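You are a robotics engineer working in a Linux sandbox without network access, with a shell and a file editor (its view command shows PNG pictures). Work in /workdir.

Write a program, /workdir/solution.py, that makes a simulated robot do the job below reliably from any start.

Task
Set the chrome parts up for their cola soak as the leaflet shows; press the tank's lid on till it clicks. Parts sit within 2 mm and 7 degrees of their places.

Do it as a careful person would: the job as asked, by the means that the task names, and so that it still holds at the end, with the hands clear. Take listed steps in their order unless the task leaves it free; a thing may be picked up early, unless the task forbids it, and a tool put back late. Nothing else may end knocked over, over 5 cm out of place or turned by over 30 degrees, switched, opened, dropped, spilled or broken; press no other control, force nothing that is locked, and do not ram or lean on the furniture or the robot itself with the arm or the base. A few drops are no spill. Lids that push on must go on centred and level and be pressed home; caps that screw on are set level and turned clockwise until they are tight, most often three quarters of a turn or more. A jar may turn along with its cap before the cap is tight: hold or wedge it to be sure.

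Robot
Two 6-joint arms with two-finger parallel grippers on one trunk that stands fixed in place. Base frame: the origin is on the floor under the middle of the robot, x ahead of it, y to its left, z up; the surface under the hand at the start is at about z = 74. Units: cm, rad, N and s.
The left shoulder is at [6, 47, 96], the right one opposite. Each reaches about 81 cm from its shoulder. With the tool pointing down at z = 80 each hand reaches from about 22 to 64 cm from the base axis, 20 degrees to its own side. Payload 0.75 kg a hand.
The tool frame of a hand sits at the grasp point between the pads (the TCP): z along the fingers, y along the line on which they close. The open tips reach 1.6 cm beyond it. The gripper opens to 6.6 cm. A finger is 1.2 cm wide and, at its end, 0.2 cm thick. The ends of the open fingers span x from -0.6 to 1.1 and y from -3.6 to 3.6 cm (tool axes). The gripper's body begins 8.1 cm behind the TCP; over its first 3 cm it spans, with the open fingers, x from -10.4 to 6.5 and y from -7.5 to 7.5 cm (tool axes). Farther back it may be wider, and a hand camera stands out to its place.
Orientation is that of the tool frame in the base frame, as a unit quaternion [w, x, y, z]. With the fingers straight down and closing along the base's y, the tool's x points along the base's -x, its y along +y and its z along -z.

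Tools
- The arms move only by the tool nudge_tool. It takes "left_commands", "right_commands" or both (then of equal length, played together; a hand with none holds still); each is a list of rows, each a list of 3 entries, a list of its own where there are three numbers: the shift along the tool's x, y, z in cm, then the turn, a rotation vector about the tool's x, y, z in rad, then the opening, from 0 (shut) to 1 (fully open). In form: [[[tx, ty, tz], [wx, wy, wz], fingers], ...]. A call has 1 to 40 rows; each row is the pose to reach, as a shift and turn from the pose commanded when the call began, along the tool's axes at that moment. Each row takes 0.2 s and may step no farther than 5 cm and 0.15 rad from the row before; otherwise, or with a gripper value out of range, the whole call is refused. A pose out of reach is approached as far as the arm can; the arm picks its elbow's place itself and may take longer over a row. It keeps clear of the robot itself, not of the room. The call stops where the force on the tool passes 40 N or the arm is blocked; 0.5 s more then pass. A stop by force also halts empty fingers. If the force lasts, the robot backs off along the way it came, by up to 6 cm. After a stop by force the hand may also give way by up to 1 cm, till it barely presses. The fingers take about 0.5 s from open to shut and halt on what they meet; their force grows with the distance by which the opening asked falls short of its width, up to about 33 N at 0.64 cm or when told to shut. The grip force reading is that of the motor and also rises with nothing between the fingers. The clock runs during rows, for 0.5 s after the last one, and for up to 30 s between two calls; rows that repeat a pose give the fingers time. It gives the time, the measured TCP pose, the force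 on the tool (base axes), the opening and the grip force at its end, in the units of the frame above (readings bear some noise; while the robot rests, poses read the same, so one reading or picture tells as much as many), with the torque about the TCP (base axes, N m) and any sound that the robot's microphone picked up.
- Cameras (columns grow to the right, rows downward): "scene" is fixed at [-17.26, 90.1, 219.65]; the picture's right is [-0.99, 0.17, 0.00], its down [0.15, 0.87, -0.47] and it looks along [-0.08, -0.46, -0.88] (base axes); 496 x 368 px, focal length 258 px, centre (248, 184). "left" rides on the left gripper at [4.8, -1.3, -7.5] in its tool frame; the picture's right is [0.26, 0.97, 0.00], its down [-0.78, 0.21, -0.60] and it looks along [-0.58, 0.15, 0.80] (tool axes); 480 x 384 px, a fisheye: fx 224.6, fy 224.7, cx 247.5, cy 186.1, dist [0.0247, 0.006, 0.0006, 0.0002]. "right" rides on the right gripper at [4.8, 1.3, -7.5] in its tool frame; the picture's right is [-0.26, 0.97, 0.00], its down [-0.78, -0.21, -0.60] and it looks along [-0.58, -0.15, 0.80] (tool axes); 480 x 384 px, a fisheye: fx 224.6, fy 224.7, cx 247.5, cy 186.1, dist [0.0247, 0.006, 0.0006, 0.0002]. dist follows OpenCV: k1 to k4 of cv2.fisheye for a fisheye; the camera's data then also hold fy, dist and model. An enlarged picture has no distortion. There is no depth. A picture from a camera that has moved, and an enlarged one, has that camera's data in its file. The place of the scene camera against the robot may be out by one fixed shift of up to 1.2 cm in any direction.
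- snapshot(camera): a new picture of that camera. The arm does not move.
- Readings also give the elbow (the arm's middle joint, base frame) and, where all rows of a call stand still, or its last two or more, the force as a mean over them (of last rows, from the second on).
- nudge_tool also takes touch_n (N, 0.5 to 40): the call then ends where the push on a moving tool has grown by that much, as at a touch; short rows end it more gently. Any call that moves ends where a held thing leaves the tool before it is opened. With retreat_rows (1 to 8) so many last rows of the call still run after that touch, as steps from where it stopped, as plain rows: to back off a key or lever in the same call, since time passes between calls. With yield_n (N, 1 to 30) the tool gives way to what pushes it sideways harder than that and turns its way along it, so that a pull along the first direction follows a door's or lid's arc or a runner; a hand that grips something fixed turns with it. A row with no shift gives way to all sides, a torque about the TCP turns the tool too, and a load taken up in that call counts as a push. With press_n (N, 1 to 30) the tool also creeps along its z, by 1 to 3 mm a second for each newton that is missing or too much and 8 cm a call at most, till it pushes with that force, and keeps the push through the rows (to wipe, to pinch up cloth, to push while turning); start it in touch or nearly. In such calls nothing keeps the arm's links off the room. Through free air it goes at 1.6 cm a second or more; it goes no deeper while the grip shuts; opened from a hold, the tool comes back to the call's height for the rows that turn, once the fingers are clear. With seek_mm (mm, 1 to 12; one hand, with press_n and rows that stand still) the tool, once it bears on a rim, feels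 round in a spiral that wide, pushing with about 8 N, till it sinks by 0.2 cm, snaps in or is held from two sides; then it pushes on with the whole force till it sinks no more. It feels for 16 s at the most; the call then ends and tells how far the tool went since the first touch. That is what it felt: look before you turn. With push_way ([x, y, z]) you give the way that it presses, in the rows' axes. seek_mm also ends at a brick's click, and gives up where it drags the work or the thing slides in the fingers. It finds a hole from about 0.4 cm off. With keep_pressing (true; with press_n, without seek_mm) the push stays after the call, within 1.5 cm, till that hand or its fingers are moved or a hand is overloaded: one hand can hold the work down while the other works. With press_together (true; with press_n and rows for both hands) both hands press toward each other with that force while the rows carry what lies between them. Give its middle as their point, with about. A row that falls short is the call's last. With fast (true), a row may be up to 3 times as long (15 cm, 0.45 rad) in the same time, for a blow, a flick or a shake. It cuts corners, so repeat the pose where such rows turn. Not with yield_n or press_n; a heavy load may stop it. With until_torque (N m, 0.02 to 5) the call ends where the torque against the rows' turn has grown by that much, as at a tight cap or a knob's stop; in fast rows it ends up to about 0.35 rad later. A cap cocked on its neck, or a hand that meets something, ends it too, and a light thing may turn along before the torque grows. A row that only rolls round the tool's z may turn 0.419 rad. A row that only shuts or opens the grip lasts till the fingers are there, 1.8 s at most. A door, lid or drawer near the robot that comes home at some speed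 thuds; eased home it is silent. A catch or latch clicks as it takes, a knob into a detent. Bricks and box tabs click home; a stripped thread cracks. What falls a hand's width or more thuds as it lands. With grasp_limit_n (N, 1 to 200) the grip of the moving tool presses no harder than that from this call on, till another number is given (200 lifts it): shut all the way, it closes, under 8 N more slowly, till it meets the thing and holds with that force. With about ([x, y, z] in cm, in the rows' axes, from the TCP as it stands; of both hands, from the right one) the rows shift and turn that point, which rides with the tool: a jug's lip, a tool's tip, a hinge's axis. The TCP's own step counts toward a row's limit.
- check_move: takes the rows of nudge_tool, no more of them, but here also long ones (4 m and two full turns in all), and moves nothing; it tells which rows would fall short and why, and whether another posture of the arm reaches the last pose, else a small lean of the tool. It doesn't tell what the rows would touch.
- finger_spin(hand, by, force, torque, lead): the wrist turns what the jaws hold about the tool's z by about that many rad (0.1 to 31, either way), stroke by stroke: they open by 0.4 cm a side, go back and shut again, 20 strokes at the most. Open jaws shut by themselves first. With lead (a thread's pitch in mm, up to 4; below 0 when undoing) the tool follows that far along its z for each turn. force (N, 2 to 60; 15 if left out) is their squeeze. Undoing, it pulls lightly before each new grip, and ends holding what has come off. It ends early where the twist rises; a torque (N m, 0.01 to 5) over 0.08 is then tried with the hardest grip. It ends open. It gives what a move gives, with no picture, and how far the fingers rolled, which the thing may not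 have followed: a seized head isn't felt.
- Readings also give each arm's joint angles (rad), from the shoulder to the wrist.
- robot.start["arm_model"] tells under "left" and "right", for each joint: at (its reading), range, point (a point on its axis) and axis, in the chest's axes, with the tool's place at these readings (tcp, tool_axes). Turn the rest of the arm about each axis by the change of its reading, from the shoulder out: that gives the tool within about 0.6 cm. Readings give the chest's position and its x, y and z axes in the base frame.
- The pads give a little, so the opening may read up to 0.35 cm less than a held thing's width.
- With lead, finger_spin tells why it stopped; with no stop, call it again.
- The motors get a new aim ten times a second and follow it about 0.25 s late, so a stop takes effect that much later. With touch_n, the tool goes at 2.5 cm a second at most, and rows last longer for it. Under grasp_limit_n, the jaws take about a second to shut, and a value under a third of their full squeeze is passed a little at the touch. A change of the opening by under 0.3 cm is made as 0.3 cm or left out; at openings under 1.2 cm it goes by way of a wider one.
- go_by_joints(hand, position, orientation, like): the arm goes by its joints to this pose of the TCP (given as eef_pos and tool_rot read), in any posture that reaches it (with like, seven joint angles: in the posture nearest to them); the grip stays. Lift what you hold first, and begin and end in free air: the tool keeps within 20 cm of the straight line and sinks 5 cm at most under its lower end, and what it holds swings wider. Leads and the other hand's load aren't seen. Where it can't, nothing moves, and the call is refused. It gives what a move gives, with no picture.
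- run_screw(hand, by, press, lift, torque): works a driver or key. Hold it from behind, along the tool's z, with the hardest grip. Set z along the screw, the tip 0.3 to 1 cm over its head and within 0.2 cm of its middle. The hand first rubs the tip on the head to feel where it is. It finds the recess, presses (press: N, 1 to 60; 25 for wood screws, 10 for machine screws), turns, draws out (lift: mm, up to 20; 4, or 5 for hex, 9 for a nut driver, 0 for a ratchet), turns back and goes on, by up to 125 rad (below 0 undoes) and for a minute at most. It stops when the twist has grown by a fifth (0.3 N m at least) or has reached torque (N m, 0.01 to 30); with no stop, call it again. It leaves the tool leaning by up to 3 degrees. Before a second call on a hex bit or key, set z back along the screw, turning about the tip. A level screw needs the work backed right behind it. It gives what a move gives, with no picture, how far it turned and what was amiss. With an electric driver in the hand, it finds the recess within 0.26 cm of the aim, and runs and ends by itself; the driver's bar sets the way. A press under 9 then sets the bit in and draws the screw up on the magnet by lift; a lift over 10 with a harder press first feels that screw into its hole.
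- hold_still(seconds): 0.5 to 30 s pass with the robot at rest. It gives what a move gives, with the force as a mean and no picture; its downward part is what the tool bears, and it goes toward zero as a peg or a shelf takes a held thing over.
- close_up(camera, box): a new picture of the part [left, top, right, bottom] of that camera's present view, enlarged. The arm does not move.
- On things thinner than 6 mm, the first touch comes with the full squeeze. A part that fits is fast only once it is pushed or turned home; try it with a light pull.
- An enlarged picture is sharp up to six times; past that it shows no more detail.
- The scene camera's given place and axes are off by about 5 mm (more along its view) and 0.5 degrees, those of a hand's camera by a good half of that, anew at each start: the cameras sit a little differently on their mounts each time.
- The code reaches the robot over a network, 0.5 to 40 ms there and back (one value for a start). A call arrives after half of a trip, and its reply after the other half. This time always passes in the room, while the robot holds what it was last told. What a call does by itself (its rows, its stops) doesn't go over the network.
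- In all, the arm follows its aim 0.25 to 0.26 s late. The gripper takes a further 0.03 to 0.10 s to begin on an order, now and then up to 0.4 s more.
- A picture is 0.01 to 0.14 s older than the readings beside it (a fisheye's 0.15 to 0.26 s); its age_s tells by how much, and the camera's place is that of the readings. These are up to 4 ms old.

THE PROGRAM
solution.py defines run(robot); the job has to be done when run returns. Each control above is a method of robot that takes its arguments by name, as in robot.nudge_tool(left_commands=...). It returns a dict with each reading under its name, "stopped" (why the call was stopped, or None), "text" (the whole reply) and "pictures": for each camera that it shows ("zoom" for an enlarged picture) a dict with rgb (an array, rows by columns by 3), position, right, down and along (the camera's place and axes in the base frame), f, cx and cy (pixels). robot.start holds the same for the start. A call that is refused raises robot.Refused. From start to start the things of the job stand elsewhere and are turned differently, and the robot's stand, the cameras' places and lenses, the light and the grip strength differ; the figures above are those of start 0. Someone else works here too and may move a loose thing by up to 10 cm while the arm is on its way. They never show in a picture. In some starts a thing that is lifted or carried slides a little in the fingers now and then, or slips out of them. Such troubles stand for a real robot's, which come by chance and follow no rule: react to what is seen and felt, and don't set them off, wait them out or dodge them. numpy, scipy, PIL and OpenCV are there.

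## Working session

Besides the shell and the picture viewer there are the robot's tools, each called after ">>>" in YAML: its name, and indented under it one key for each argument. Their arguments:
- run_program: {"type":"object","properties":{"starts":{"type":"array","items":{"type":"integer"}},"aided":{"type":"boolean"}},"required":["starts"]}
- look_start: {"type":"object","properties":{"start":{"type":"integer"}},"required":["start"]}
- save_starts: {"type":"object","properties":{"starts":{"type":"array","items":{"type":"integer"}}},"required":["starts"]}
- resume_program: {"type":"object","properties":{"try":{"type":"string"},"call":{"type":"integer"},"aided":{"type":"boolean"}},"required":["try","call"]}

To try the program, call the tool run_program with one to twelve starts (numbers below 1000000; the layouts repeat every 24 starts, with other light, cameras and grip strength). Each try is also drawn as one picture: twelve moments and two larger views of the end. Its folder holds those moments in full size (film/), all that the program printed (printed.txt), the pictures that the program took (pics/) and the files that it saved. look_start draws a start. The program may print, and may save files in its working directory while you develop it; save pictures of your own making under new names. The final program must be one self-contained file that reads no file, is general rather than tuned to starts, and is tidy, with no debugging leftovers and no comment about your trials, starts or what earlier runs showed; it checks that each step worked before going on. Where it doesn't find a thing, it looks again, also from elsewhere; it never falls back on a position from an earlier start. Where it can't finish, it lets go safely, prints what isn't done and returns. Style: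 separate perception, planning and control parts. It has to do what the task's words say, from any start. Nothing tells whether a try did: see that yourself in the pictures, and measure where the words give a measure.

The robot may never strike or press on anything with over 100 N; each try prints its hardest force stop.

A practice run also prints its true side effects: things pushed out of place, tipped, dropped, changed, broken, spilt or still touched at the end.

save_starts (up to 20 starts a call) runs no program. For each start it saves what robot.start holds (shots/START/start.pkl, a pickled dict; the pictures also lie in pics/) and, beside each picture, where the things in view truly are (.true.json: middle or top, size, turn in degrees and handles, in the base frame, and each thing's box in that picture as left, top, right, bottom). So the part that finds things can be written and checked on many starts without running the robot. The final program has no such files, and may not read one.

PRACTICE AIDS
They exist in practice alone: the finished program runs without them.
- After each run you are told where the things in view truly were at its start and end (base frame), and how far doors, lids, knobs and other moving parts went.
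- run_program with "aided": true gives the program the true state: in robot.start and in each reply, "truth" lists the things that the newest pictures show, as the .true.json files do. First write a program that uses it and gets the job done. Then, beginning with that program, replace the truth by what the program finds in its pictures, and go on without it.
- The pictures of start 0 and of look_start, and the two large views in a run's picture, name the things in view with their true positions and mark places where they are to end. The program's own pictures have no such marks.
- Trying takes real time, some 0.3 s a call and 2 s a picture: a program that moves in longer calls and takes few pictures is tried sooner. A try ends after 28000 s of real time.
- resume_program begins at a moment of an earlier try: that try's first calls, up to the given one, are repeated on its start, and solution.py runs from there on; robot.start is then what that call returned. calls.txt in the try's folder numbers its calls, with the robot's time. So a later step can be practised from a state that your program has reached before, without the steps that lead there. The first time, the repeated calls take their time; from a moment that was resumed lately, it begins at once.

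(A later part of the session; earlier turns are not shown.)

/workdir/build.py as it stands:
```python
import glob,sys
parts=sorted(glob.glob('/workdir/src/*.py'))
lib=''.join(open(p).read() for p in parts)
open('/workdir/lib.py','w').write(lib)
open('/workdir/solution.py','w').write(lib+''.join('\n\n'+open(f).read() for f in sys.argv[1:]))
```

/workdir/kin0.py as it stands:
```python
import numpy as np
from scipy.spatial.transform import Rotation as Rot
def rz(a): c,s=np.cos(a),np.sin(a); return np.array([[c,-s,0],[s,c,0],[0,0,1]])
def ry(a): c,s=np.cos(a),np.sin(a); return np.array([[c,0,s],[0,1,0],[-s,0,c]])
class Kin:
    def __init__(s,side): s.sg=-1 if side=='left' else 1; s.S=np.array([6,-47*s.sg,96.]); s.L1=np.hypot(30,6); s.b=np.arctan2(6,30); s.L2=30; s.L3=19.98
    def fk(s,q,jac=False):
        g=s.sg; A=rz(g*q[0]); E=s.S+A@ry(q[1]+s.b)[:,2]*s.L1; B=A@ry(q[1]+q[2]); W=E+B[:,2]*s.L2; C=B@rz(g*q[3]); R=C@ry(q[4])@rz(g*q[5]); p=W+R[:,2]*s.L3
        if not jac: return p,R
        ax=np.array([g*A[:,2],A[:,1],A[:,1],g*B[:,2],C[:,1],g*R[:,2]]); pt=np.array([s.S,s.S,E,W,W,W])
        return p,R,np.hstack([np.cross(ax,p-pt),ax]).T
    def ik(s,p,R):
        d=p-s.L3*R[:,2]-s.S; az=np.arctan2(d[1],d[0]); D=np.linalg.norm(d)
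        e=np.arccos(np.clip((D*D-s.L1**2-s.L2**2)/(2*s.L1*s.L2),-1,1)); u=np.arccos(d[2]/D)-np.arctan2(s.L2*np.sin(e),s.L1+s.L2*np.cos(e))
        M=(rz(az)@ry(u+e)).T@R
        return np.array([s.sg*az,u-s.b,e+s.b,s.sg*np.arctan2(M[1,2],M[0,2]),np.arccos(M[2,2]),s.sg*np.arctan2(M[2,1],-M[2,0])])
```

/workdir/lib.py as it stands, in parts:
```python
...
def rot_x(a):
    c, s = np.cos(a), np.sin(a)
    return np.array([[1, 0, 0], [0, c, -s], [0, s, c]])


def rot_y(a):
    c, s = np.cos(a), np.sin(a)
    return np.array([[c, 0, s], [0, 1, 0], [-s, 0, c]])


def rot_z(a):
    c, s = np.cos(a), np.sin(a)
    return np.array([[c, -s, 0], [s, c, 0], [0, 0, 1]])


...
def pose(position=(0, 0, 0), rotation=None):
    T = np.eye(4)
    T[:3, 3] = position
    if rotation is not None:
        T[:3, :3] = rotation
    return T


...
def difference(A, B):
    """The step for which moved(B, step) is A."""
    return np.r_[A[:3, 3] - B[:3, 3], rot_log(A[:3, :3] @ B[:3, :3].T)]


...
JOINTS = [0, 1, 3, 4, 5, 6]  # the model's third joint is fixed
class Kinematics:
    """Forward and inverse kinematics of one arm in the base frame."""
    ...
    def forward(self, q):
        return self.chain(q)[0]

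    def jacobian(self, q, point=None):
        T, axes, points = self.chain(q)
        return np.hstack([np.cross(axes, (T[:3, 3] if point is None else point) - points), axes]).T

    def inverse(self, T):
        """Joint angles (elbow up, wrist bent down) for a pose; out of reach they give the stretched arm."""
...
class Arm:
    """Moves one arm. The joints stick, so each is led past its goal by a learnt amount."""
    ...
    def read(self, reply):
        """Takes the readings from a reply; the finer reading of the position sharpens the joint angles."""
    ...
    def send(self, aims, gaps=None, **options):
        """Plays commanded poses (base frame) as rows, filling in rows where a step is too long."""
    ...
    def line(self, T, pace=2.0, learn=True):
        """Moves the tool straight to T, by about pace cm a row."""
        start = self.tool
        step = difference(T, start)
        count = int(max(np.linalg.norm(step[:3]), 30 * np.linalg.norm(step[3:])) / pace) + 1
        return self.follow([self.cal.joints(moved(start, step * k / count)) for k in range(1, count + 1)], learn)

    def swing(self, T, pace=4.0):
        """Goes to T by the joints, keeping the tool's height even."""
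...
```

```bash
cd /workdir; cat > c1.py <<'E'
from lib import *
import pickle,sys
np.set_printoptions(precision=1,suppress=True,linewidth=220)
st=pickle.load(open('shots/4/start.pkl','rb')); K=Kinematics(st['arm_model']['left'],np.round(st['chest position'],1))
log=pickle.load(open(sys.argv[1],'rb'))
for i,e in enumerate(log[:int(sys.argv[2])]):
    c=K.inverse(e['aims'][-1]); print(i,e['tag'][:4],len(e['aims']),'dq',(e['q']-e['q0'])*1e3,' cmd-q',(c-e['q'])*1e3, e['r'] or '')
E
python3 c1.py runs/011_start4/ctl.pkl 45; python3 - <<'E'
import pickle,numpy as np
np.set_printoptions(precision=1,suppress=True,linewidth=220)
log=pickle.load(open('/workdir/runs/011_start4/ctl.pkl','rb'))
for e in log:
    if e['tag']=='away': print(e['lead'].ravel()*1e3)
E
```

```text
0 home 15 dq [-261.8  392.2 -120.1  113.1 -421.1 1299. ]  cmd-q [-0.8  7.6 -9.2  0.1 -2.1  0.3] 
1 home 6 dq [   6.2   48.7   82.7    1.7 -100.3  -19. ]  cmd-q [ 1.   0.5 15.4 -3.6 -7.5 -3.8] 
2 sett 2 dq [ -0.3 -14.7  14.9  -0.1  -7.7   0. ]  cmd-q [ -3.4 -26.4   9.8  -5.5  -5.2  -1.7] 
3 sett 2 dq [-2.8  0.3 -5.3 -1.6  3.5 -2. ]  cmd-q [-3.2  7.8 -9.4 -5.5  6.8  0.3] 
4 sett 2 dq [-0.   5.5  0.7 -0.  -6.7  0. ]  cmd-q [-0.9  9.6 -0.5 -2.7  0.2  3.5] 
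5 sett 2 dq [-0.9  5.  -1.1  3.8 10.5  3. ]  cmd-q [-0.   6.4 -9.2 -6.5  1.7  3.7] 
6 smal 2 dq [ 1.1 -6.2 -6.5 -1.6  1.   0. ]  cmd-q [  1.  -22.1  -4.8  -7.6  -4.9  -0.1] 
7 smal 2 dq [ -3.2  -0.7  13.6  -3.  -10.   -1. ]  cmd-q [ 2.1 11.4  0.6 -6.7  0.1  0.9] 
8 smal 2 dq [ 2.4 10.  -8.4 -0.3  4.6  1. ]  cmd-q [ 1.8  6.4 -5.6  1.3  2.  -1.1] 
9 smal 2 dq [ 0.1 -0.5 -5.   7.   4.2  0. ]  cmd-q [  2.4 -26.6  -1.4  -4.6  -3.2  -0.1] 
10 smal 2 dq [-2.9 -6.3 -0.6 -8.9  0.1 -3. ]  cmd-q [ -1.8 -23.4   2.8  -3.5  -2.6  -2.5] 
11 smal 2 dq [ 1.2  0.5  0.6 -0.3 -3.8  2. ]  cmd-q [ 2.7  9.1  4.4 -1.  -1.6 -1.4] 
12 smal 2 dq [-0.1  5.1  0.   5.   0.   0. ]  cmd-q [ 0.8  6.8  6.  -2.4  3.1  0.6] 
13 smal 2 dq [-0.5  0.2  0.3 -0.2  5.2  0. ]  cmd-q [  1.3 -25.9   7.2  -4.7  -1.    0.6] 
14 smal 2 dq [ 0.2 -7.8  6.3  0.1 -1.6 -2. ]  cmd-q [  5.9 -28.   15.2  -6.   -9.9   2.6] 
15 smal 2 dq [ 4.8 -0.8  6.4  0.7 -5.1  3. ]  cmd-q [  4.3 -29.3  16.9  -8.  -13.2   4. ] 
16 smal 2 dq [ -1.6  -7.6  11.6  -3.6 -12.2  -3. ]  cmd-q [ -1.8 -23.1   6.8  -6.5  -4.2   3.7] 
17 smal 2 dq [  0.4   8.8 -10.6   0.1  11.   10. ]  cmd-q [ 0.8  4.3 -0.8 -1.  -3.1 -2.8] 
18 away 11 dq [-420.8 -468.5  492.1 -105.4   63.7 -724. ]  cmd-q [ -3.6 -20.    9.5 -12.9   4.4  -2.3] 
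19 home 11 dq [ 423.2  437.8 -572.7  103.6   48.6  723. ]  cmd-q [  0.9   6.  -10.1  -1.8   6.1   4.5] 
20 home 5 dq [  -5.2   36.6   68.     2.9 -105.8   -9. ]  cmd-q [-1.8  2.1 14.4 -1.5 -9.2  0.9] 
21 sett 2 dq [ 1.8 -3.5 16.2 -4.7 -9.1  7. ]  cmd-q [  0.9 -20.4   3.2  -2.5  -5.2   0.7] 
22 sett 2 dq [ -0.2  -0.5 -16.3   4.   10.    0. ]  cmd-q [-0.3 -9.  -5.  -0.5  0.2 -2.9] 
23 sett 2 dq [ 0.1 -0.1 -0.1  1.  -5.1  0. ]  cmd-q [-0.4 -9.1  8.4 -0.6 -6.  -6.8] 
24 sett 2 dq [ 0.   0.  -0.2 -1.   1.8 -9. ]  cmd-q [-0.5 -9.1 13.8 -5.7 -8.6 -1.6] 
25 smal 2 dq [ 0.   0.1 14.8  3.  -8.4  5. ]  cmd-q [  2.6 -23.8  10.5  -2.7  -5.7   2.3] 
26 smal 2 dq [ 2.7 -0.4 -7.1 -9.4  6.1  4. ]  cmd-q [  1.5 -26.8  -1.3  -5.5  -2.9  -0.2] 
27 smal 2 dq [ 0.1 -0.9  0.   0.  -0.5 -2. ]  cmd-q [ -3.  -28.9  14.2   4.7  -8.3  -2.1] 
28 smal 2 dq [-0.   0.  -0.1 13.  -0.1  2. ]  cmd-q [ -4.1 -31.   18.1  -1.  -10.9  -3.1] 
29 smal 2 dq [  5.1 -13.4  21.6  -9.  -15.8   3. ]  cmd-q [  0.7 -27.1  13.4  -2.6  -3.8  -0.7] 
30 smal 2 dq [-2.4  2.4 -3.9  7.2  3.8 -3. ]  cmd-q [-2.5  3.6 -2.1 -5.3  0.5  1.6] 
31 smal 2 dq [ 1.4  2.8 -4.1 -1.8  6.2  2. ]  cmd-q [ 0.9  2.2  1.1 -5.1 -2.4 -0.2] 
32 smal 2 dq [ 1.7 -4.5  8.6 -5.1 -1.6  1. ]  cmd-q [ -2.6 -24.    8.   -2.5  -5.1  -2.1] 
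33 smal 2 dq [ -4.8   8.6 -13.3   3.1   0.7  -7. ]  cmd-q [-1.   5.  -5.3 -5.9  1.8  5.9] 
34 smal 2 dq [ 0.1  2.6 -7.7  0.1  4.1  0. ]  cmd-q [ 2.3  5.2 -4.  -3.1  1.9  5.4] 
35 smal 2 dq [ 0.5 -0.2  0.1 -0.5  2.2  2. ]  cmd-q [ 3.3 -9.   9.2 -3.2 -3.7  9. ] 
36 smal 2 dq [ 0.2  0.  -0.   0.1 -0.   7. ]  cmd-q [ 4.  -9.  10.3 -4.6 -7.1  5.5] 
37 away 29 dq [ -371.8  -241.    241.6  -104.    109.5 -2723. ]  cmd-q [  1.2 -20.7   5.3 -12.   -2.    2.4] 
38 home 29 dq [ 366.9  216.3 -331.8   99.4    6.1 2730. ]  cmd-q [ 4.1  1.8  0.4 -4.8 -4.5  2.9] 
39 home 5 dq [  -0.8   26.2   74.9    4.7 -110.2  -16. ]  cmd-q [  3.6   3.2  17.1  -4.5 -12.    2.6] 
40 sett 2 dq [  2.8  -0.2  17.5  -4.7 -10.5   2. ]  cmd-q [ 2.2  4.9 11.3 -3.5 -6.4  0.7] 
41 sett 2 dq [-0.1  3.3 -5.8  2.   5.6  0. ]  cmd-q [-0.6  3.2  0.5 -1.5 -4.4  0.8] 
42 sett 2 dq [-1.7 -0.1 -0.1  5.1  3.  -3. ]  cmd-q [ -0.7 -22.3   6.   -3.6  -8.4   2. ] 
43 sett 2 dq [-0.3 -1.1  0.7 -9.2 -2.8  0. ]  cmd-q [  1.1 -22.8   5.2  -4.9  -6.5   2.4] 
44 smal 2 dq [-2.6 -5.8 13.5  5.5 -4.1  0. ]  cmd-q [ -1.3 -25.3  10.8  -1.4  -8.   -1.1] 
[ -1.8 -23.1  -0.8  -6.5  -4.2  -2.5   4.3   4.3   6.8  -1.   -3.1  -2.8]
[ -1.  -24.   -4.   -3.2  -7.1  -2.1   4.    5.2  10.3  -5.9   1.9   5.5]
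[ -3.7 -22.4  -7.   -1.9 -10.3  -5.   -0.    5.2   5.   -0.1   1.5   3.5]
[ -0.2 -20.8  -2.1  -9.1  -2.1   0.3   6.5   4.4   4.5  -1.1  -0.4  10.1]
[  0.5 -26.8   1.2  -8.4  -1.4  -4.    1.8   1.9  11.4  -1.2  -3.9   3. ]
[ -3.4 -27.7  -9.   -5.6  -7.2  -6.8   2.    4.4  12.8   0.3   3.3   0.3]
[ -4.8 -25.4  -4.7  -3.   -6.1  -6.7   2.3   6.3  10.2   0.5   3.6   0.6]
```

```bash
cd /workdir; ls runs/009_start0; head -c 1500 runs/009_start0/printed.txt; sed -n 1,12p runs/009_start0/calls.txt | cut -c1-250; wc -l runs/009_start0/calls.txt; cat t7.py | head -40
```

```text
calls.txt
film
film.png
log.pkl
pics
printed.txt
solution.py
start.pkl
1 2.5 s nudge_tool
2 4.9 s go_by_joints
3 5.0 s close_up
4 6.5 s hold_still
5 6.5 s close_up
6 8.0 s hold_still
7 8.0 s close_up
8 9.6 s hold_still
9 9.6 s close_up
10 10.7 s nudge_tool
11 10.7 s close_up
12 11.8 s nudge_tool
153 runs/009_start0/calls.txt
from t4 import *
from kin0 import *
import sys
d=sys.argv[1]; log=pickle.load(open(d+'/log.pkl','rb')); K=Kin('left'); J6=[0,1,3,4,5,6]; A=[];B=[];C=[]
for i,e in enumerate(log):
    r=e['read']; q=np.array(r['left_joint angles'])[J6]; qc=K.ik(*e['tag']); p,R,J=K.fk(q,True)
    tau=J.T@np.r_[np.array(r['left_force'])/100,r['left_moment']]; A.append(qc-q);B.append(tau); C.append(p-r['left_eef_pos'])
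    if i%3==0: print(i,np.round((qc-K.ik(*log[0]['tag']))*1000).astype(int),np.round((qc-q)*1000).astype(int),tau)
A=np.array(A);B=np.array(B); print(np.mean(C,0),np.std(C,0))
for j in range(6): c=np.polyfit(A[:,j],B[:,j],1); print(j,c,np.std(B[:,j]-np.polyval(c,A[:,j])),A[:,j].min()*1000,A[:,j].max()*1000)
```

```bash
cd /workdir; tail -32 runs/009_start0/solution.py; python3 - <<'E'
from lib import *
import pickle
np.set_printoptions(precision=1,suppress=True,linewidth=220)
st=pickle.load(open('runs/009_start0/start.pkl','rb')); K=Kinematics(st['arm_model']['left'],np.round(st['chest position'],1))
log=pickle.load(open('runs/009_start0/log.pkl','rb'))
q0=None
for i,e in enumerate(log[:50]):
    r=e['read']; q=np.array(r['left_joint angles'])[JOINTS]; c=K.inverse(pose(e['tag'][0],e['tag'][1]))
    if q0 is None: q0=q
    print(i,(c-q0)*1e3,(q-q0)*1e3)
E
```

```text
        u,v=proj(c,Q); u=np.clip(u,half,480-half); v=np.clip(v,half,384-half)
        robot.close_up(camera=cam,box=[int(u-half),int(v-half),int(u+half),int(v+half)])
def T(r,name): return [t for t in r['truth'] if t['name'].endswith(name)]
LOG=[]
def grab(robot,arms,cam,box=None,tag=''):
    r=robot.snapshot(camera=cam) if box is None else robot.close_up(camera=cam,box=[int(b) for b in box])
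    c=dict(r['pictures'][cam if box is None else 'zoom'])
    last=max((a.r for a in arms),key=lambda r:r['t'])
    LOG.append(dict(cam=cam,pic=c,tag=tag,truth=r.get('truth'),read={k:v for k,v in last.items() if k not in('pictures','truth','text','arm_model')}))
    return c
def save(): pickle.dump(LOG,open('log.pkl','wb'))
def quiet():
    import builtins; builtins.print=lambda *a,**k:None
def run(robot):
    quiet()
    L=Arm(robot,'left'); Rr=Arm(robot,'right'); A=(L,Rr)
    pickle.dump({k:v for k,v in robot.start.items()},open('start.pkl','wb'))
    Rr.move([25,-40,105],DOWN)
    R=tool(-40,15,180); p=np.array([47,16,88.])
    L.upd(robot.go_by_joints(hand='left',position=list(p),orientation=R2quat(R)))
    def shot(): grab(robot,A,'left',[120,0,380,230],tag=(p.copy(),R.copy()))
    shot()
    for k in range(3):
        L.upd(robot.hold_still(seconds=1)); shot()
    for ax in range(3):
        for sg in [1]*5+[-1]*10+[1]*5:
            d=np.eye(3)[ax]*sg*(.2 if ax<2 else .4); p=p+d
            L.upd(robot.nudge_tool(left_commands=[[list(R.T@d),[0,0,0],1]]*3)); shot()
    for sg in [1]*3+[-1]*6+[1]*3:
        w=[0,0,sg*.02]; R=R@Rot.from_rotvec(w).as_matrix()
        L.upd(robot.nudge_tool(left_commands=[[[0,0,0],w,1]]*3)); shot()
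    save()
0 [ 0.7 -6.4 -1.7 -5.   0.3 18.9] [0. 0. 0. 0. 0. 0.]
1 [ 0.7 -6.4 -1.7 -5.   0.3 18.9] [0. 0. 0. 0. 0. 0.]
2 [ 0.7 -6.4 -1.7 -5.   0.3 18.9] [0. 0. 2. 0. 0. 0.]
3 [ 0.7 -6.4 -1.7 -5.   0.3 18.9] [0. 0. 2. 0. 0. 0.]
4 [ -1.9  -1.5 -10.   -4.2   3.8  15.9] [-2.  3.  2.  0.  0.  0.]
5 [ -4.4   3.4 -18.4  -3.4   7.3  13. ] [-6.  8.  0.  2.  0.  0.]
6 [ -7.    8.4 -26.9  -2.6  10.9  10.1] [-9. 12. -7.  2.  4. -3.]
7 [ -9.5  13.4 -35.4  -1.8  14.5   7.2] [-13.  17. -17.   4.   7.  -7.]
8 [-12.   18.4 -44.   -1.   18.1   4.4] [-14.  22. -26.   4.  13. -10.]
9 [ -9.5  13.4 -35.4  -1.8  14.5   7.2] [-14.  22. -26.   4.  13. -10.]
10 [ -7.    8.4 -26.9  -2.6  10.9  10.1] [-13.  22. -26.   4.  13.  -9.]
11 [ -4.4   3.4 -18.4  -3.4   7.3  13. ] [-13.  22. -21.   4.  11.  -7.]
12 [ -1.9  -1.5 -10.   -4.2   3.8  15.9] [ -9.  22. -14.   4.   7.  -3.]
13 [ 0.7 -6.4 -1.7 -5.   0.3 18.9] [-6. 22. -3.  4.  4.  0.]
14 [  3.3 -11.3   6.6  -5.8  -3.1  21.9] [-4. 21.  9.  2. -1.  4.]
15 [  5.9 -16.1  14.8  -6.6  -6.5  24.9] [-2. 19. 14.  2. -5.  5.]
16 [  8.6 -20.9  23.   -7.5  -9.9  28. ] [  0.  14.  25.   2. -10.   7.]
17 [ 11.2 -25.7  31.1  -8.3 -13.2  31. ] [  3.   8.  32.   0. -12.  11.]
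18 [ 13.9 -30.5  39.1  -9.2 -16.5  34.1] [  5.   0.  42.   0. -15.  14.]
19 [ 11.2 -25.7  31.1  -8.3 -13.2  31. ] [  5.   0.  42.   0. -17.  14.]
20 [  8.6 -20.9  23.   -7.5  -9.9  28. ] [  5.   0.  41.   0. -17.  14.]
21 [  5.9 -16.1  14.8  -6.6  -6.5  24.9] [  5.   0.  35.   0. -14.  12.]
22 [  3.3 -11.3   6.6  -5.8  -3.1  21.9] [ 1.  0. 23.  0. -7.  9.]
23 [ 0.7 -6.4 -1.7 -5.   0.3 18.9] [ 0.  0. 20.  0. -7.  7.]
24 [ -2.8 -10.    4.5  -3.8  -2.1  14.7] [-4.  0. 16.  0. -7.  4.]
25 [ -6.2 -13.6  10.6  -2.5  -4.6  10.5] [-7.  0. 16.  2. -7. -2.]
26 [ -9.8 -17.2  16.7  -1.3  -7.    6.3] [-7.  0. 16.  2. -7. -3.]
27 [-13.3 -20.8  22.7  -0.1  -9.4   2. ] [-14.   0.  20.   4.  -7. -10.]
28 [-16.8 -24.3  28.7   1.2 -11.7  -2.3] [-18.   0.  27.   6.  -8. -14.]
29 [-13.3 -20.8  22.7  -0.1  -9.4   2. ] [-18.   0.  27.   6.  -8. -14.]
30 [ -9.8 -17.2  16.7  -1.3  -7.    6.3] [-16.   0.  27.   6.  -8. -12.]
31 [ -6.2 -13.6  10.6  -2.5  -4.6  10.5] [-14.   0.  27.   6.  -8.  -9.]
32 [ -2.8 -10.    4.5  -3.8  -2.1  14.7] [-9.  0. 23.  6. -7. -3.]
33 [ 0.7 -6.4 -1.7 -5.   0.3 18.9] [-6.  0. 18.  4. -5.  0.]
34 [ 4.2 -2.7 -7.9 -6.2  2.9 23. ] [-4.  0.  9.  2. -1.  4.]
35 [  7.6   1.  -14.2  -7.4   5.4  27.2] [ 0.  3.  7.  2. -1.  7.]
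36 [ 11.    4.7 -20.5  -8.6   8.   31.2] [ 3.  7.  0.  0.  0. 11.]
37 [ 14.4   8.4 -26.9  -9.7  10.6  35.3] [ 5. 12. -8.  0.  4. 12.]
38 [ 17.8  12.2 -33.4 -10.9  13.2  39.3] [  5.  17. -17.  11.   9.   4.]
39 [ 14.4   8.4 -26.9  -9.7  10.6  35.3] [  5.  17. -17.  11.   9.   4.]
40 [ 11.    4.7 -20.5  -8.6   8.   31.2] [  5.  17. -17.  11.   9.   2.]
41 [  7.6   1.  -14.2  -7.4   5.4  27.2] [ 1. 17. -8. 11.  6. -2.]
42 [ 4.2 -2.7 -7.9 -6.2  2.9 23. ] [ 0. 17. -5.  6.  0.  4.]
43 [ 0.7 -6.4 -1.7 -5.   0.3 18.9] [ 0. 17. -5.  6.  0.  4.]
44 [  0.7 -12.   -6.8  -5.1  11.1  19.2] [ 0. 17. -5.  6.  6.  4.]
45 [  0.7 -17.5 -12.2  -5.3  21.9  19.4] [ 0. 15. -5.  6. 18.  4.]
46 [  0.7 -22.8 -17.7  -5.5  32.8  19.7] [-2. 12. -5.  6. 28.  4.]
47 [  0.7 -28.1 -23.4  -5.6  43.8  19.9] [ -2.   5. -10.   6.  42.   4.]
48 [  0.7 -33.2 -29.3  -5.8  54.8  20.2] [ -2.   1. -17.   6.  55.   4.]
49 [  0.7 -28.1 -23.4  -5.6  43.8  19.9] [ -2.   0. -17.   6.  49.   4.]
```

```bash
cd /workdir; cat > c2.py <<'E'
from lib import *
import pickle,sys,re
np.set_printoptions(precision=1,suppress=True,linewidth=220)
st=pickle.load(open('shots/4/start.pkl','rb')); K=Kinematics(st['arm_model']['left'],np.round(st['chest position'],1))
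log=pickle.load(open(sys.argv[1],'rb')); A=[];B=[];Dq=[]
for i,e in enumerate(log):
    if e['tag'] not in('small','settle'): continue
    c=K.inverse(e['aims'][-1]); m=eval(re.search(r'left_moment: (.*)',e['text'])[1]); J=K.jacobian(e['q'])
    tau=-J.T@np.r_[e['force']/100,m]; A.append((c-e['q'])*1e3); B.append(tau); Dq.append((e['q']-e['q0'])*1e3)
A,B,Dq=map(np.array,(A,B,Dq))
import matplotlib; matplotlib.use('Agg'); import matplotlib.pyplot as P
f,ax=P.subplots(2,6,figsize=(18,6))
for j in range(6):
    ax[0,j].scatter(A[:,j],B[:,j],c=np.clip(Dq[:,j],-3,3),cmap='coolwarm'); ax[1,j].scatter(Dq[:,j],B[:,j])
f.tight_layout(); f.savefig('v/a.png',dpi=80)
print(log[5]['text'])
E
python3 c2.py runs/011_start4/ctl.pkl
```

```text
Traceback (most recent call last):
  File "/workdir/c2.py", line 11, in <module>
    import matplotlib; matplotlib.use('Agg'); import matplotlib.pyplot as P
    ^^^^^^^^^^^^^^^^^
ModuleNotFoundError: No module named 'matplotlib'
```

```bash
cd /workdir; cat > plot.py <<'E'
import numpy as np,cv2
def scat(x,y,c=None,title='',W=260,H=240,line=False):
    im=np.full((H,W,3),255,np.uint8); x=np.asarray(x,float);y=np.asarray(y,float); x0,x1,y0,y1=x.min(),x.max()+1e-9,y.min(),y.max()+1e-9
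    f=lambda a,b:(int(30+(a-x0)/(x1-x0)*(W-40)),int(H-20-(b-y0)/(y1-y0)*(H-40)))
    cv2.line(im,f(0,y0),f(0,y1),(200,)*3); cv2.line(im,f(x0,0),f(x1,0),(200,)*3)
    for i,(a,b) in enumerate(zip(x,y)):
        cv2.circle(im,f(a,b),2,(0,0,0) if c is None or c[i]==0 else (255,0,0) if c[i]>0 else (0,0,255),-1)
        if line and i: cv2.line(im,f(x[i-1],y[i-1]),f(a,b),(0,150,0))
    for t,p in((f'{x0:.3g}',(25,H-5)),(f'{x1:.3g}',(W-40,H-5)),(f'{y0:.3g}',(0,H-22)),(f'{y1:.3g}',(0,22)),(title,(70,10))): cv2.putText(im,t,p,0,.35,(0,0,0))
    return im
def sheet(ims,cols,out='v/a.png'):
    h=max(i.shape[0] for i in ims); w=max(i.shape[1] for i in ims); W=np.zeros((h*((len(ims)+cols-1)//cols),w*min(cols,len(ims)),3),np.uint8)
    for k,i in enumerate(ims): W[k//cols*h:k//cols*h+i.shape[0],k%cols*w:k%cols*w+i.shape[1]]=i
    cv2.imwrite(out,W[...,::-1])
E
sed -i '/matplotlib/,$d' c2.py; cat >> c2.py <<'E'
from plot import *
S=np.where(abs(Dq)>1.6,np.sign(Dq),0)
sheet([scat(A[:,j],B[:,j],S[:,j],f'j{j} tau vs cmd-q') for j in range(6)]+[scat(Dq[:,j],B[:,j],S[:,j],'tau vs dq') for j in range(6)],6)
print(log[5]['text'])
E
python3 c2.py runs/011_start4/ctl.pkl
```

```text
t: 10.1
left_eef_pos: [41.91, 8.07, 89.84]
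left_tool_rot: [0.054, 0.706, -0.705, 0.049]
left_force: [-3.9, 3.9, -0.7]
left_moment: [-0.05, -0.13, -0.01]
left_opening: 6.6
left_grasp_force: 0.0
left_joint angles: [0.785, 0.606, 0.0, 1.225, 0.117, 1.215, 2.321]
left_elbow: [21.5, 31.5, 117.29]
right_eef_pos: [32.22, -14.33, 105.26]
right_tool_rot: [-0.005, -0.002, 1.0, -0.007]
right_force: [0.0, 0.7, 0.9]
right_moment: [-0.03, 0.04, 0.0]
right_opening: 6.6
right_grasp_force: 0.1
right_joint angles: [0.894, 0.216, 0.0, 1.314, 0.0, 1.628, 0.888]
right_elbow: [13.7, -37.39, 123.99]
left joints allow a turn about the tool's z of: [5.236, -0.698]
chest position: [-0.01, -0.0, 96.0]
chest axes: [[1.0, 0.0, 0.0], [0.0, 1.0, 0.0], [0.0, 0.0, 1.0]]
```

View /workdir/v/a.png

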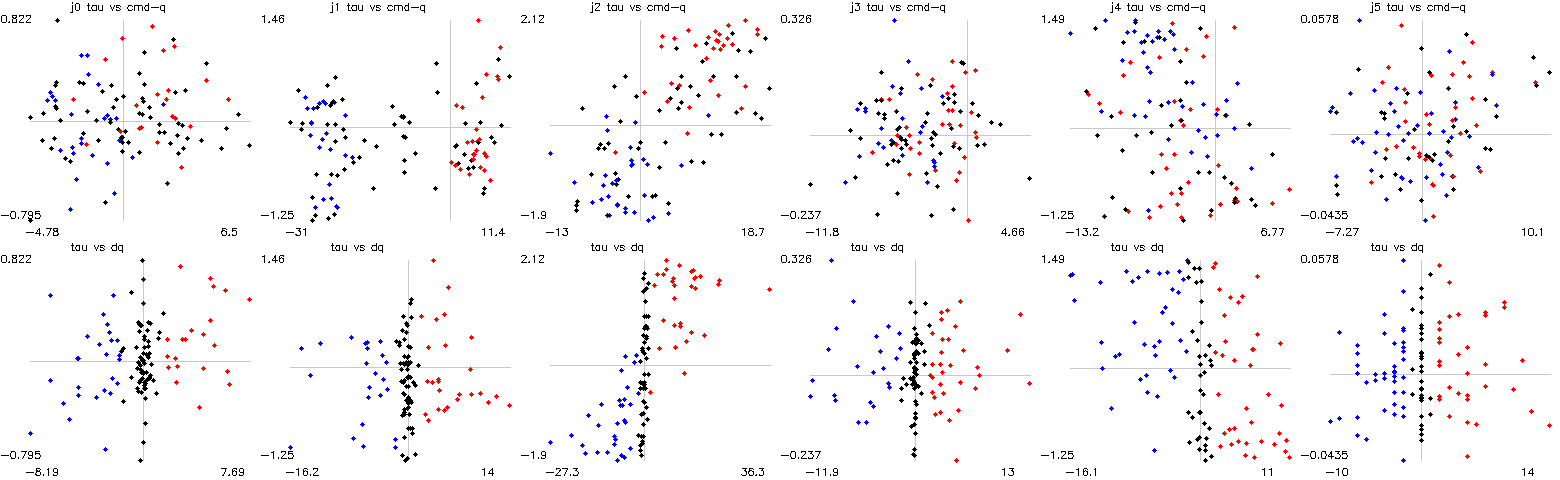

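```bash
cd /workdir; cat > dev_ctl.py <<'E'
import pickle
def run(robot):
    L=Arm(robot,'left'); log=[]
    D=rot_y(np.pi)
    H=pose((42,12,92),rot_x(-.15)@rot_z(1.)@D)
    L.swing(H); c=L.kin.inverse(L.aim)
    def go(d,tag,n=2):
        nonlocal c
        c=c+np.array(d)*1e-3; L.send([L.kin.forward(c)]*n); log.append(dict(tag=tag,c=c,q=L.q,raw=np.array(L.reply['left_joint angles']),p=L.reply['left_eef_pos'],rot=L.reply['left_tool_rot']))
    go([10,40,30,15,20,15],'pre')
    for k in range(20): go([2,2,2,2,2,2],'all')
    for j in range(6):
        for k in range(12): go(np.eye(6)[j]*3,f'j{j}')
    go([-20,-50,-40,-25,-30,-25],'pre')
    for k in range(12): go([-6]*6,'back',1)
    for k in range(12): go([-6]*6,'back5',5)
    pickle.dump(log,open('ctl.pkl','wb'))
E
python3 build.py dev_ctl.py
```

```text
(no output)
```

>>> run_program:
  starts: [4]

```text
start 4: the program ran to its end; ended at 115 s after 119 calls; force stops 0; side effects: none; picture: runs/012_start4/film.png
truly, at the start (base frame, cm): yellow soak rack middle [59.3, 23.5, 76.9], turned -90.0 degrees; large chrome rim middle [50.7, 35.1, 75.5], turned -15.0 degrees; large chrome rim middle [42.4, 20.4, 75.5], turned 116.0 degrees; large chrome grille middle [41.6, 13.6, 76.1], turned 14.0 degrees; long chrome bumper middle [35.9, -2.2, 75.8], turned -153.0 degrees; small red funnel middle [36.6, -16.3, 76.5], turned 47.0 degrees; blue tank lid middle [58.0, -24.4, 76.0], turned -4.0 degrees; wooden funnel stand middle [45.3, -20.5, 75.6], turned -90.0 degrees; shipping label middle [45.5, -43.0, 81.5], turned -90.0 degrees; glass soak tank middle [57.8, 1.0, 77.7], turned -90.0 degrees; label feeder middle [48.1, -43.0, 77.7], turned -90.0 degrees
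truly, at the end (base frame, cm): yellow soak rack middle [59.3, 23.5, 76.9], turned -90.0 degrees; large chrome rim middle [50.7, 35.1, 75.5], turned -15.0 degrees; large chrome rim middle [42.4, 20.4, 75.5], turned 116.0 degrees; large chrome grille middle [41.6, 13.6, 76.1], turned 14.0 degrees; long chrome bumper middle [35.9, -2.2, 75.8], turned -153.0 degrees; small red funnel middle [36.6, -16.3, 76.5], turned 47.0 degrees; blue tank lid middle [58.0, -24.4, 76.0], turned -4.0 degrees; glass soak tank middle [57.8, 1.0, 77.7], turned -90.0 degrees; green project board middle [64.8, 1.0, 74.3], turned -90.0 degrees; wooden funnel stand middle [45.3, -20.5, 75.6], turned -90.0 degrees; chrome soak leaflet middle [80.9, 1.0, 87.9], turned -90.0 degrees; shipping label middle [45.5, -43.0, 81.5], turned -90.0 degrees; label feeder middle [48.1, -43.0, 77.7], turned -90.0 degrees; teal club t-shirt middle [50.5, 54.1, 78.1], its own corners (two of the hem, then the upper outer ends) [[36.9, 58.5, 74.2], [50.5, 55.9, 74.1], [41.9, 46.4, 74.3], [43.5, 62.0, 74.1]], the middle of its top edge [64.4, 53.2, 74.9], 13% lying open
```

```bash
cd /workdir; python3 - <<'E'
import pickle,numpy as np,glob
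log=pickle.load(open(sorted(glob.glob('runs/*/ctl.pkl'))[-1],'rb'))
for e in log: print(e['tag'],*np.round((e['q']-log[0]['q'])*1e3).astype(int),'|',*np.round((e['c']-e['q'])*1e3).astype(int),'|',e['raw'][2])
E
```

```text
pre 0 0 0 0 0 0 | 5 4 10 -4 3 6 | 0.0
all 3 5 3 0 5 2 | 4 1 9 -2 0 6 | 0.0
all 6 5 7 4 6 4 | 2 4 7 -4 1 6 | 0.0
all 7 5 14 9 6 4 | 4 6 2 -7 3 8 | 0.0
all 11 6 17 9 12 11 | 2 6 0 -5 -1 3 | 0.0
all 12 5 19 9 12 11 | 3 9 1 -3 1 5 | 0.0
all 12 7 20 14 12 11 | 5 9 2 -6 3 7 | 0.0
all 17 10 19 14 16 16 | 2 8 5 -4 1 4 | 0.0
all 19 14 19 16 18 20 | 2 6 7 -4 1 2 | 0.0
all 22 14 21 18 23 25 | 1 8 7 -4 -2 -1 | 0.0
all 22 16 21 18 23 25 | 3 8 9 -2 0 1 | 0.0
all 25 23 23 19 32 27 | 2 3 9 -1 -7 1 | 0.0
all 26 23 25 23 32 27 | 3 5 8 -3 -5 3 | 0.0
all 26 24 30 25 31 27 | 5 6 6 -3 -2 5 | 0.0
all 30 25 31 28 31 27 | 3 7 7 -4 0 7 | 0.0
all 34 27 32 28 32 32 | 1 8 8 -2 1 4 | 0.0
all 36 33 32 28 42 32 | 1 3 10 0 -7 6 | 0.0
all 37 34 33 33 42 37 | 1 5 11 -3 -5 3 | 0.0
all 38 33 43 37 41 37 | 3 7 3 -5 -2 5 | 0.0
all 38 34 46 42 40 37 | 4 8 2 -8 1 7 | 0.0
all 42 34 46 42 44 41 | 3 10 4 -6 -1 5 | 0.0
j0 43 35 47 42 45 42 | 5 9 3 -6 -2 4 | 0.0
j0 47 36 46 42 44 42 | 4 9 3 -6 -1 4 | 0.0
j0 48 37 47 42 44 42 | 6 8 3 -6 -1 4 | 0.0
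j0 51 36 47 42 44 41 | 5 8 3 -6 -1 5 | 0.0
j0 55 37 47 42 44 41 | 5 7 3 -6 -1 5 | 0.0
j0 59 38 47 42 44 42 | 4 6 3 -6 -1 4 | 0.0
j0 63 38 47 42 44 42 | 3 6 3 -6 -1 4 | 0.0
j0 66 39 46 42 46 42 | 3 5 4 -6 -3 4 | 0.0
j0 68 39 46 42 46 42 | 4 5 4 -6 -3 4 | 0.0
j0 72 39 47 42 48 42 | 2 6 3 -6 -5 4 | 0.0
j0 75 39 46 42 49 42 | 3 5 4 -6 -6 4 | 0.0
j0 77 40 45 42 49 42 | 4 4 4 -6 -6 4 | 0.0
j1 77 40 45 42 49 42 | 4 7 5 -6 -6 4 | 0.0
j1 77 40 46 42 47 42 | 4 10 4 -6 -4 4 | 0.0
j1 79 47 46 39 46 48 | 1 6 4 -3 -3 -2 | 0.0
j1 79 48 46 39 46 48 | 1 8 4 -3 -3 -2 | 0.0
j1 79 53 46 40 46 41 | 1 6 4 -4 -3 5 | 0.0
j1 80 53 46 40 46 39 | 1 9 4 -4 -3 7 | 0.0
j1 80 61 46 40 51 41 | 1 4 4 -4 -8 5 | 0.0
j1 80 62 44 40 54 41 | 1 6 6 -4 -11 5 | 0.0
j1 80 63 43 40 53 41 | 1 9 7 -4 -10 5 | 0.0
j1 80 63 46 40 44 41 | 1 11 4 -4 -1 5 | 0.0
j1 80 70 46 40 46 41 | 1 7 4 -4 -3 5 | 0.0
j1 80 70 46 40 46 41 | 1 10 4 -4 -3 5 | 0.0
j2 80 70 46 40 46 41 | 1 10 7 -4 -3 5 | 0.0
j2 80 73 50 40 49 41 | 1 7 5 -4 -6 5 | 0.0
j2 80 74 49 40 51 41 | 1 6 10 -4 -8 5 | 0.0
j2 79 74 52 40 48 41 | 1 6 10 -4 -5 5 | 0.0
j2 80 74 61 40 42 41 | 1 6 4 -4 1 5 | 0.0
j2 79 73 67 40 41 41 | 1 7 1 -4 2 5 | 0.0
j2 79 73 68 40 41 41 | 1 7 3 -4 2 5 | 0.0
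j2 80 73 72 40 39 41 | 1 7 2 -4 4 5 | 0.0
j2 80 74 72 40 49 44 | 1 6 5 -4 -6 2 | 0.0
j2 80 74 72 40 49 44 | 1 6 8 -4 -6 2 | 0.0
j2 80 74 75 40 47 44 | 1 6 8 -4 -4 2 | 0.0
j2 80 74 75 40 47 44 | 1 6 11 -4 -5 2 | 0.0
j3 80 75 78 40 47 44 | 1 5 8 -1 -4 2 | 0.0
j3 80 75 79 40 46 44 | 1 6 7 2 -3 2 | 0.0
j3 82 75 79 40 46 44 | -1 5 7 5 -3 2 | 0.0
j3 81 75 85 49 43 44 | -1 5 1 -1 0 2 | 0.0
j3 81 75 84 49 46 44 | -1 5 2 2 -3 2 | 0.0
j3 82 75 84 54 46 42 | -1 6 2 0 -3 4 | 0.0
j3 81 75 84 56 46 42 | 0 5 2 1 -3 4 | 0.0
j3 81 75 84 63 46 44 | 0 5 2 -3 -3 2 | 0.0
j3 81 75 84 63 46 44 | 0 5 2 0 -3 2 | 0.0
j3 81 75 84 63 46 46 | 0 5 2 3 -3 0 | 0.0
j3 82 76 83 68 47 46 | -1 4 3 1 -4 0 | 0.0
j3 81 76 83 75 47 44 | 0 4 3 -3 -4 2 | 0.0
j4 81 76 83 75 47 44 | -1 4 3 -3 -1 2 | 0.0
j4 82 76 83 75 51 44 | -1 4 3 -3 -2 2 | 0.0
j4 82 76 83 75 51 44 | -1 4 3 -3 1 2 | 0.0
j4 82 76 83 75 54 44 | -1 4 3 -3 1 2 | 0.0
j4 82 76 83 75 58 44 | -1 5 3 -3 0 2 | 0.0
j4 82 76 83 75 60 44 | -1 5 3 -3 0 2 | 0.0
j4 81 77 82 75 67 44 | 0 3 4 -3 -3 2 | 0.0
j4 82 76 81 75 72 44 | -1 4 5 -3 -5 2 | 0.0
j4 82 76 81 75 72 44 | -1 4 5 -3 -2 2 | 0.0
j4 82 77 79 75 75 44 | -1 3 7 -3 -2 2 | 0.0
j4 82 77 80 75 75 44 | -1 3 6 -3 1 2 | 0.0
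j4 81 77 79 75 81 44 | 0 3 7 -3 -2 2 | 0.0
j5 81 77 79 75 81 44 | 0 3 7 -3 -2 5 | 0.0
j5 81 77 80 77 81 49 | 0 3 6 -5 -2 3 | 0.0
j5 81 77 80 77 82 49 | 0 3 6 -5 -3 6 | 0.0
j5 81 77 81 77 81 49 | 0 3 5 -5 -2 9 | 0.0
j5 81 77 81 77 81 55 | 0 3 5 -5 -2 6 | 0.0
j5 82 77 81 77 81 55 | -1 3 5 -5 -2 9 | 0.0
j5 82 77 81 77 81 58 | -1 3 5 -5 -2 9 | 0.0
j5 82 77 81 77 82 58 | -1 3 5 -5 -3 12 | 0.0
j5 81 77 81 79 82 62 | 0 3 5 -7 -3 11 | 0.0
j5 81 77 81 79 82 67 | 0 3 5 -7 -3 9 | 0.0
j5 81 77 81 79 81 72 | 0 3 4 -7 -2 7 | 0.0
j5 81 77 82 79 81 72 | 0 3 4 -7 -2 10 | 0.0
pre 62 49 46 55 60 58 | -1 -19 0 -9 -11 -1 | 0.0
back 59 44 37 45 51 53 | -4 -20 3 -4 -8 -2 | 0.0
back 54 40 33 40 47 49 | -5 -22 1 -5 -10 -4 | 0.0
back 45 32 30 37 35 42 | -2 -20 -2 -8 -4 -3 | 0.0
back 42 27 23 28 30 41 | -5 -21 -1 -5 -5 -8 | 0.0
back 32 23 16 26 28 28 | -1 -23 -1 -9 -9 -1 | 0.0
back 28 14 14 23 20 25 | -3 -20 -4 -12 -7 -4 | 0.0
back 26 10 3 14 16 23 | -7 -22 0 -9 -9 -8 | 0.0
back 17 3 -4 4 12 13 | -5 -21 2 -5 -11 -4 | 0.0
back 11 -4 -10 -3 7 7 | -4 -20 2 -4 -12 -4 | 0.0
back 3 -12 -13 -3 1 -1 | -2 -18 -1 -10 -12 -2 | 0.0
back -3 -15 -20 -9 -2 -7 | -3 -20 0 -10 -15 -2 | 0.0
back -8 -22 -22 -19 -15 -10 | -3 -20 -4 -6 -8 -5 | 0.0
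back5 -15 -25 -34 -24 -17 -15 | -2 -23 1 -7 -12 -6 | 0.0
back5 -21 -33 -40 -31 -31 -29 | -2 -20 2 -6 -4 2 | 0.0
back5 -26 -35 -47 -31 -33 -36 | -3 -25 2 -12 -9 3 | 0.0
back5 -33 -42 -52 -40 -36 -41 | -2 -24 2 -9 -11 2 | 0.0
back5 -39 -52 -52 -45 -52 -45 | -2 -20 -4 -10 -1 0 | 0.0
back5 -46 -58 -56 -54 -55 -50 | -1 -20 -6 -7 -4 -1 | 0.0
back5 -54 -62 -62 -54 -58 -57 | 1 -21 -6 -13 -7 0 | 0.0
back5 -58 -71 -69 -63 -66 -62 | -2 -19 -5 -10 -5 -1 | 0.0
back5 -62 -79 -76 -71 -72 -68 | -3 -16 -5 -8 -5 -1 | 0.0
back5 -70 -80 -92 -78 -71 -71 | -2 -22 6 -7 -12 -4 | 0.0
back5 -77 -84 -98 -84 -73 -76 | 0 -24 6 -7 -16 -5 | 0.0
back5 -84 -93 -99 -85 -87 -90 | 1 -21 1 -12 -8 3 | 0.0
```

```bash
cd /workdir; cat > dev_ctl.py <<'E'
import pickle
def run(robot):
    L=Arm(robot,'left'); log=[]
    D=rot_y(np.pi)
    H=pose((42,12,92),rot_x(-.15)@rot_z(1.)@D)
    def go(d,tag,n=2,**o):
        nonlocal c
        c=c+np.array(d)*1e-3
        if tag=='gbj':
            T=L.kin.forward(c); L.read(robot.go_by_joints(hand='left',position=T[:3,3].tolist(),orientation=np.roll(Rotation.from_matrix(T[:3,:3]).as_quat(),1).tolist(),like=np.insert(c,2,0).tolist())); L.aim=T
        else: L.send([L.kin.forward(c)]*n,**o)
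        log.append(dict(tag=tag,c=c,q=L.q,raw=np.array(L.reply['left_joint angles']),t=L.reply['t'],p=L.reply['left_eef_pos'],rot=L.reply['left_tool_rot']))
    for tag,o in (('plain',{}),('touch',dict(touch_n=30)),('yield',dict(yield_n=30)),('fast',dict(fast=True)),('gbj',{})):
        L.swing(H); c=L.kin.inverse(L.aim)
        go([10,40,30,15,20,15],'pre')
        for k in range(16): go([4]*6,tag,**o)
    pickle.dump(log,open('ctl.pkl','wb'))
E
python3 build.py dev_ctl.py
```

```text
(no output)
```

>>> run_program:
  starts: [4]

```text
start 4: the program ran to its end; ended at 84 s after 90 calls; force stops 0; side effects: none; picture: runs/013_start4/film.png
truly, at the start (base frame, cm): yellow soak rack middle [59.3, 23.5, 76.9], turned -90.0 degrees; large chrome rim middle [50.7, 35.1, 75.5], turned -15.0 degrees; large chrome rim middle [42.4, 20.4, 75.5], turned 116.0 degrees; large chrome grille middle [41.6, 13.6, 76.1], turned 14.0 degrees; long chrome bumper middle [35.9, -2.2, 75.8], turned -153.0 degrees; small red funnel middle [36.6, -16.3, 76.5], turned 47.0 degrees; blue tank lid middle [58.0, -24.4, 76.0], turned -4.0 degrees; wooden funnel stand middle [45.3, -20.5, 75.6], turned -90.0 degrees; shipping label middle [45.5, -43.0, 81.5], turned -90.0 degrees; glass soak tank middle [57.8, 1.0, 77.7], turned -90.0 degrees; label feeder middle [48.1, -43.0, 77.7], turned -90.0 degrees
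truly, at the end (base frame, cm): yellow soak rack middle [59.3, 23.5, 76.9], turned -90.0 degrees; large chrome rim middle [50.7, 35.1, 75.5], turned -15.0 degrees; large chrome rim middle [42.4, 20.4, 75.5], turned 116.0 degrees; large chrome grille middle [41.6, 13.6, 76.1], turned 14.0 degrees; long chrome bumper middle [35.9, -2.2, 75.8], turned -153.0 degrees; small red funnel middle [36.6, -16.3, 76.5], turned 47.0 degrees; blue tank lid middle [58.0, -24.4, 76.0], turned -4.0 degrees; glass soak tank middle [57.8, 1.0, 77.7], turned -90.0 degrees; wooden funnel stand middle [45.3, -20.5, 75.6], turned -90.0 degrees; green project board middle [64.8, 1.0, 74.3], turned -90.0 degrees; shipping label middle [45.5, -43.0, 81.5], turned -90.0 degrees; label feeder middle [48.1, -43.0, 77.7], turned -90.0 degrees
```

```bash
cd /workdir; python3 - <<'E'
import pickle,numpy as np,glob
from lib import *
np.set_printoptions(precision=1,suppress=True,linewidth=220)
st=pickle.load(open('shots/4/start.pkl','rb')); K=Kinematics(st['arm_model']['left'],np.round(st['chest position'],1))
log=pickle.load(open(sorted(glob.glob('runs/*/ctl.pkl'))[-1],'rb'))
for tag in ('plain','touch','yield','fast','gbj'):
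    E=[e for e in log if e['tag']==tag][2:]
    d=np.array([e['c']-e['q'] for e in E])*1e3; x=np.array([difference(K.forward(e['c']),K.forward(e['q'])) for e in E])*np.r_[[10]*3,[1e3]*3]
    print(tag,'dt',(E[-1]['t']-E[0]['t'])/13,d.mean(0),d.std(0),'cart',x.std(0)); print(d.T.round().astype(int))
E
```

```text
plain dt 0.8999999999999999 [ 2.3  6.5  5.2 -2.3  0.8  5.3] [1.4 2.7 2.8 1.7 3.1 1.6] cart [0.6 0.8 1.  2.8 3.6 1.6]
[[ 3  4  2  5  0  1  2  2  2  4  4  1  2  1]
 [ 8 10 12  6  9  6  7  7  4  8  5  1  5  5]
 [ 0  3  2  4  5  6  7  2  7  3  7  6 10 10]
 [-6 -2  0 -5 -2 -2  0 -4 -2 -3 -1 -2 -3 -1]
 [ 5  5  5 -1  3  1 -1  2 -4  1 -4 -4  2  1]
 [ 5  6  5  7  4  4  7  5  4  8  7  4  3  3]]
touch dt 0.9000000000000002 [ 1.9  4.3  8.1 -2.2  0.4  4.2] [2.4 2.3 4.2 2.4 2.7 1.8] cart [0.7 1.2 0.5 2.3 2.9 2.8]
[[ 6  6  2  6  3  0 -1  2  1  2 -1 -1  1  2]
 [10  8  4  5  4  3  2  2  3  1  5  6  5  3]
 [-2  2  6  9  9 11 14 11 11 11  5  7  9 11]
 [-5 -3 -1 -7 -3 -1  1 -2  0 -6 -4 -1  1  0]
 [ 6  2 -2 -1  2  2  1 -3 -5 -2  1  3  2  0]
 [ 6  6  3  6  4  3  4  4  5  3  2  4  7  0]]
yield dt 0.9153846153846152 [ 7.3  4.7  4.1 -2.5  3.9 10.7] [1.1 0.9 1.7 2.2 1.8 2. ] cart [0.5 0.4 0.4 2.  2.3 2.4]
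[[ 6  8  8  8  6  7  9  8  7 10  8  7  7  6]
 [ 6  5  5  5  6  5  4  3  4  4  4  4  5  6]
 [ 1  4  5  4  2  4  3  6  5  5  4  8  5  1]
 [ 0  0 -5 -2 -4 -1 -6 -2 -1 -6 -4 -2  1 -1]
 [ 6  3  4  7  4  2  2  0  2  5  4  4  5  6]
 [12  9 10 10  9 10 14 14  6 10 10  9 11 12]]
fast dt 0.9153846153846152 [ 6.   3.9  4.  -2.2  4.2  8.4] [1.4 1.6 3.4 2.3 1.4 2.3] cart [0.9 0.8 0.9 1.4 3.5 2.5]
[[ 7  7  9  6  5  5  6  6  7  6  8  4  5  5]
 [ 1  5  6  5  2  5  3  4  6  5  0  4  3  5]
 [11  6 -1 -2  2  6  8  7  0  2  4  2  5  7]
 [-3  0 -5 -5 -6 -2 -1  1 -2  0 -5 -2 -2  1]
 [ 1  3  5  4  5  6  4  5  5  5  2  5  5  5]
 [ 6  9  9  6  5  4  8  8 10 11 10  5  9 11]]
gbj dt 0.707692307692308 [ 2.9 -4.9 -2.   2.1  3.6  3.5] [1.4 1.1 1.6 1.9 2.  2.5] cart [0.6 0.4 0.4 2.3 2.4 2.5]
[[ 1  3  5  3  1  2  4  3  1  2  5  5  4  4]
 [-6 -6 -6 -6 -5 -4 -5 -5 -5 -6 -5 -2 -5 -3]
 [-3 -3 -1  0  0 -3 -4 -2 -2 -1 -1 -6 -2 -1]
 [ 2  3  0  2  4  3  0  2  5  3 -1 -1  1  4]
 [ 1  0  2  4  3  6  5  5  4  1  3  7  4  6]
 [ 0  2  6  5  6  1  5  5  4 -1  3  6  4  8]]
```

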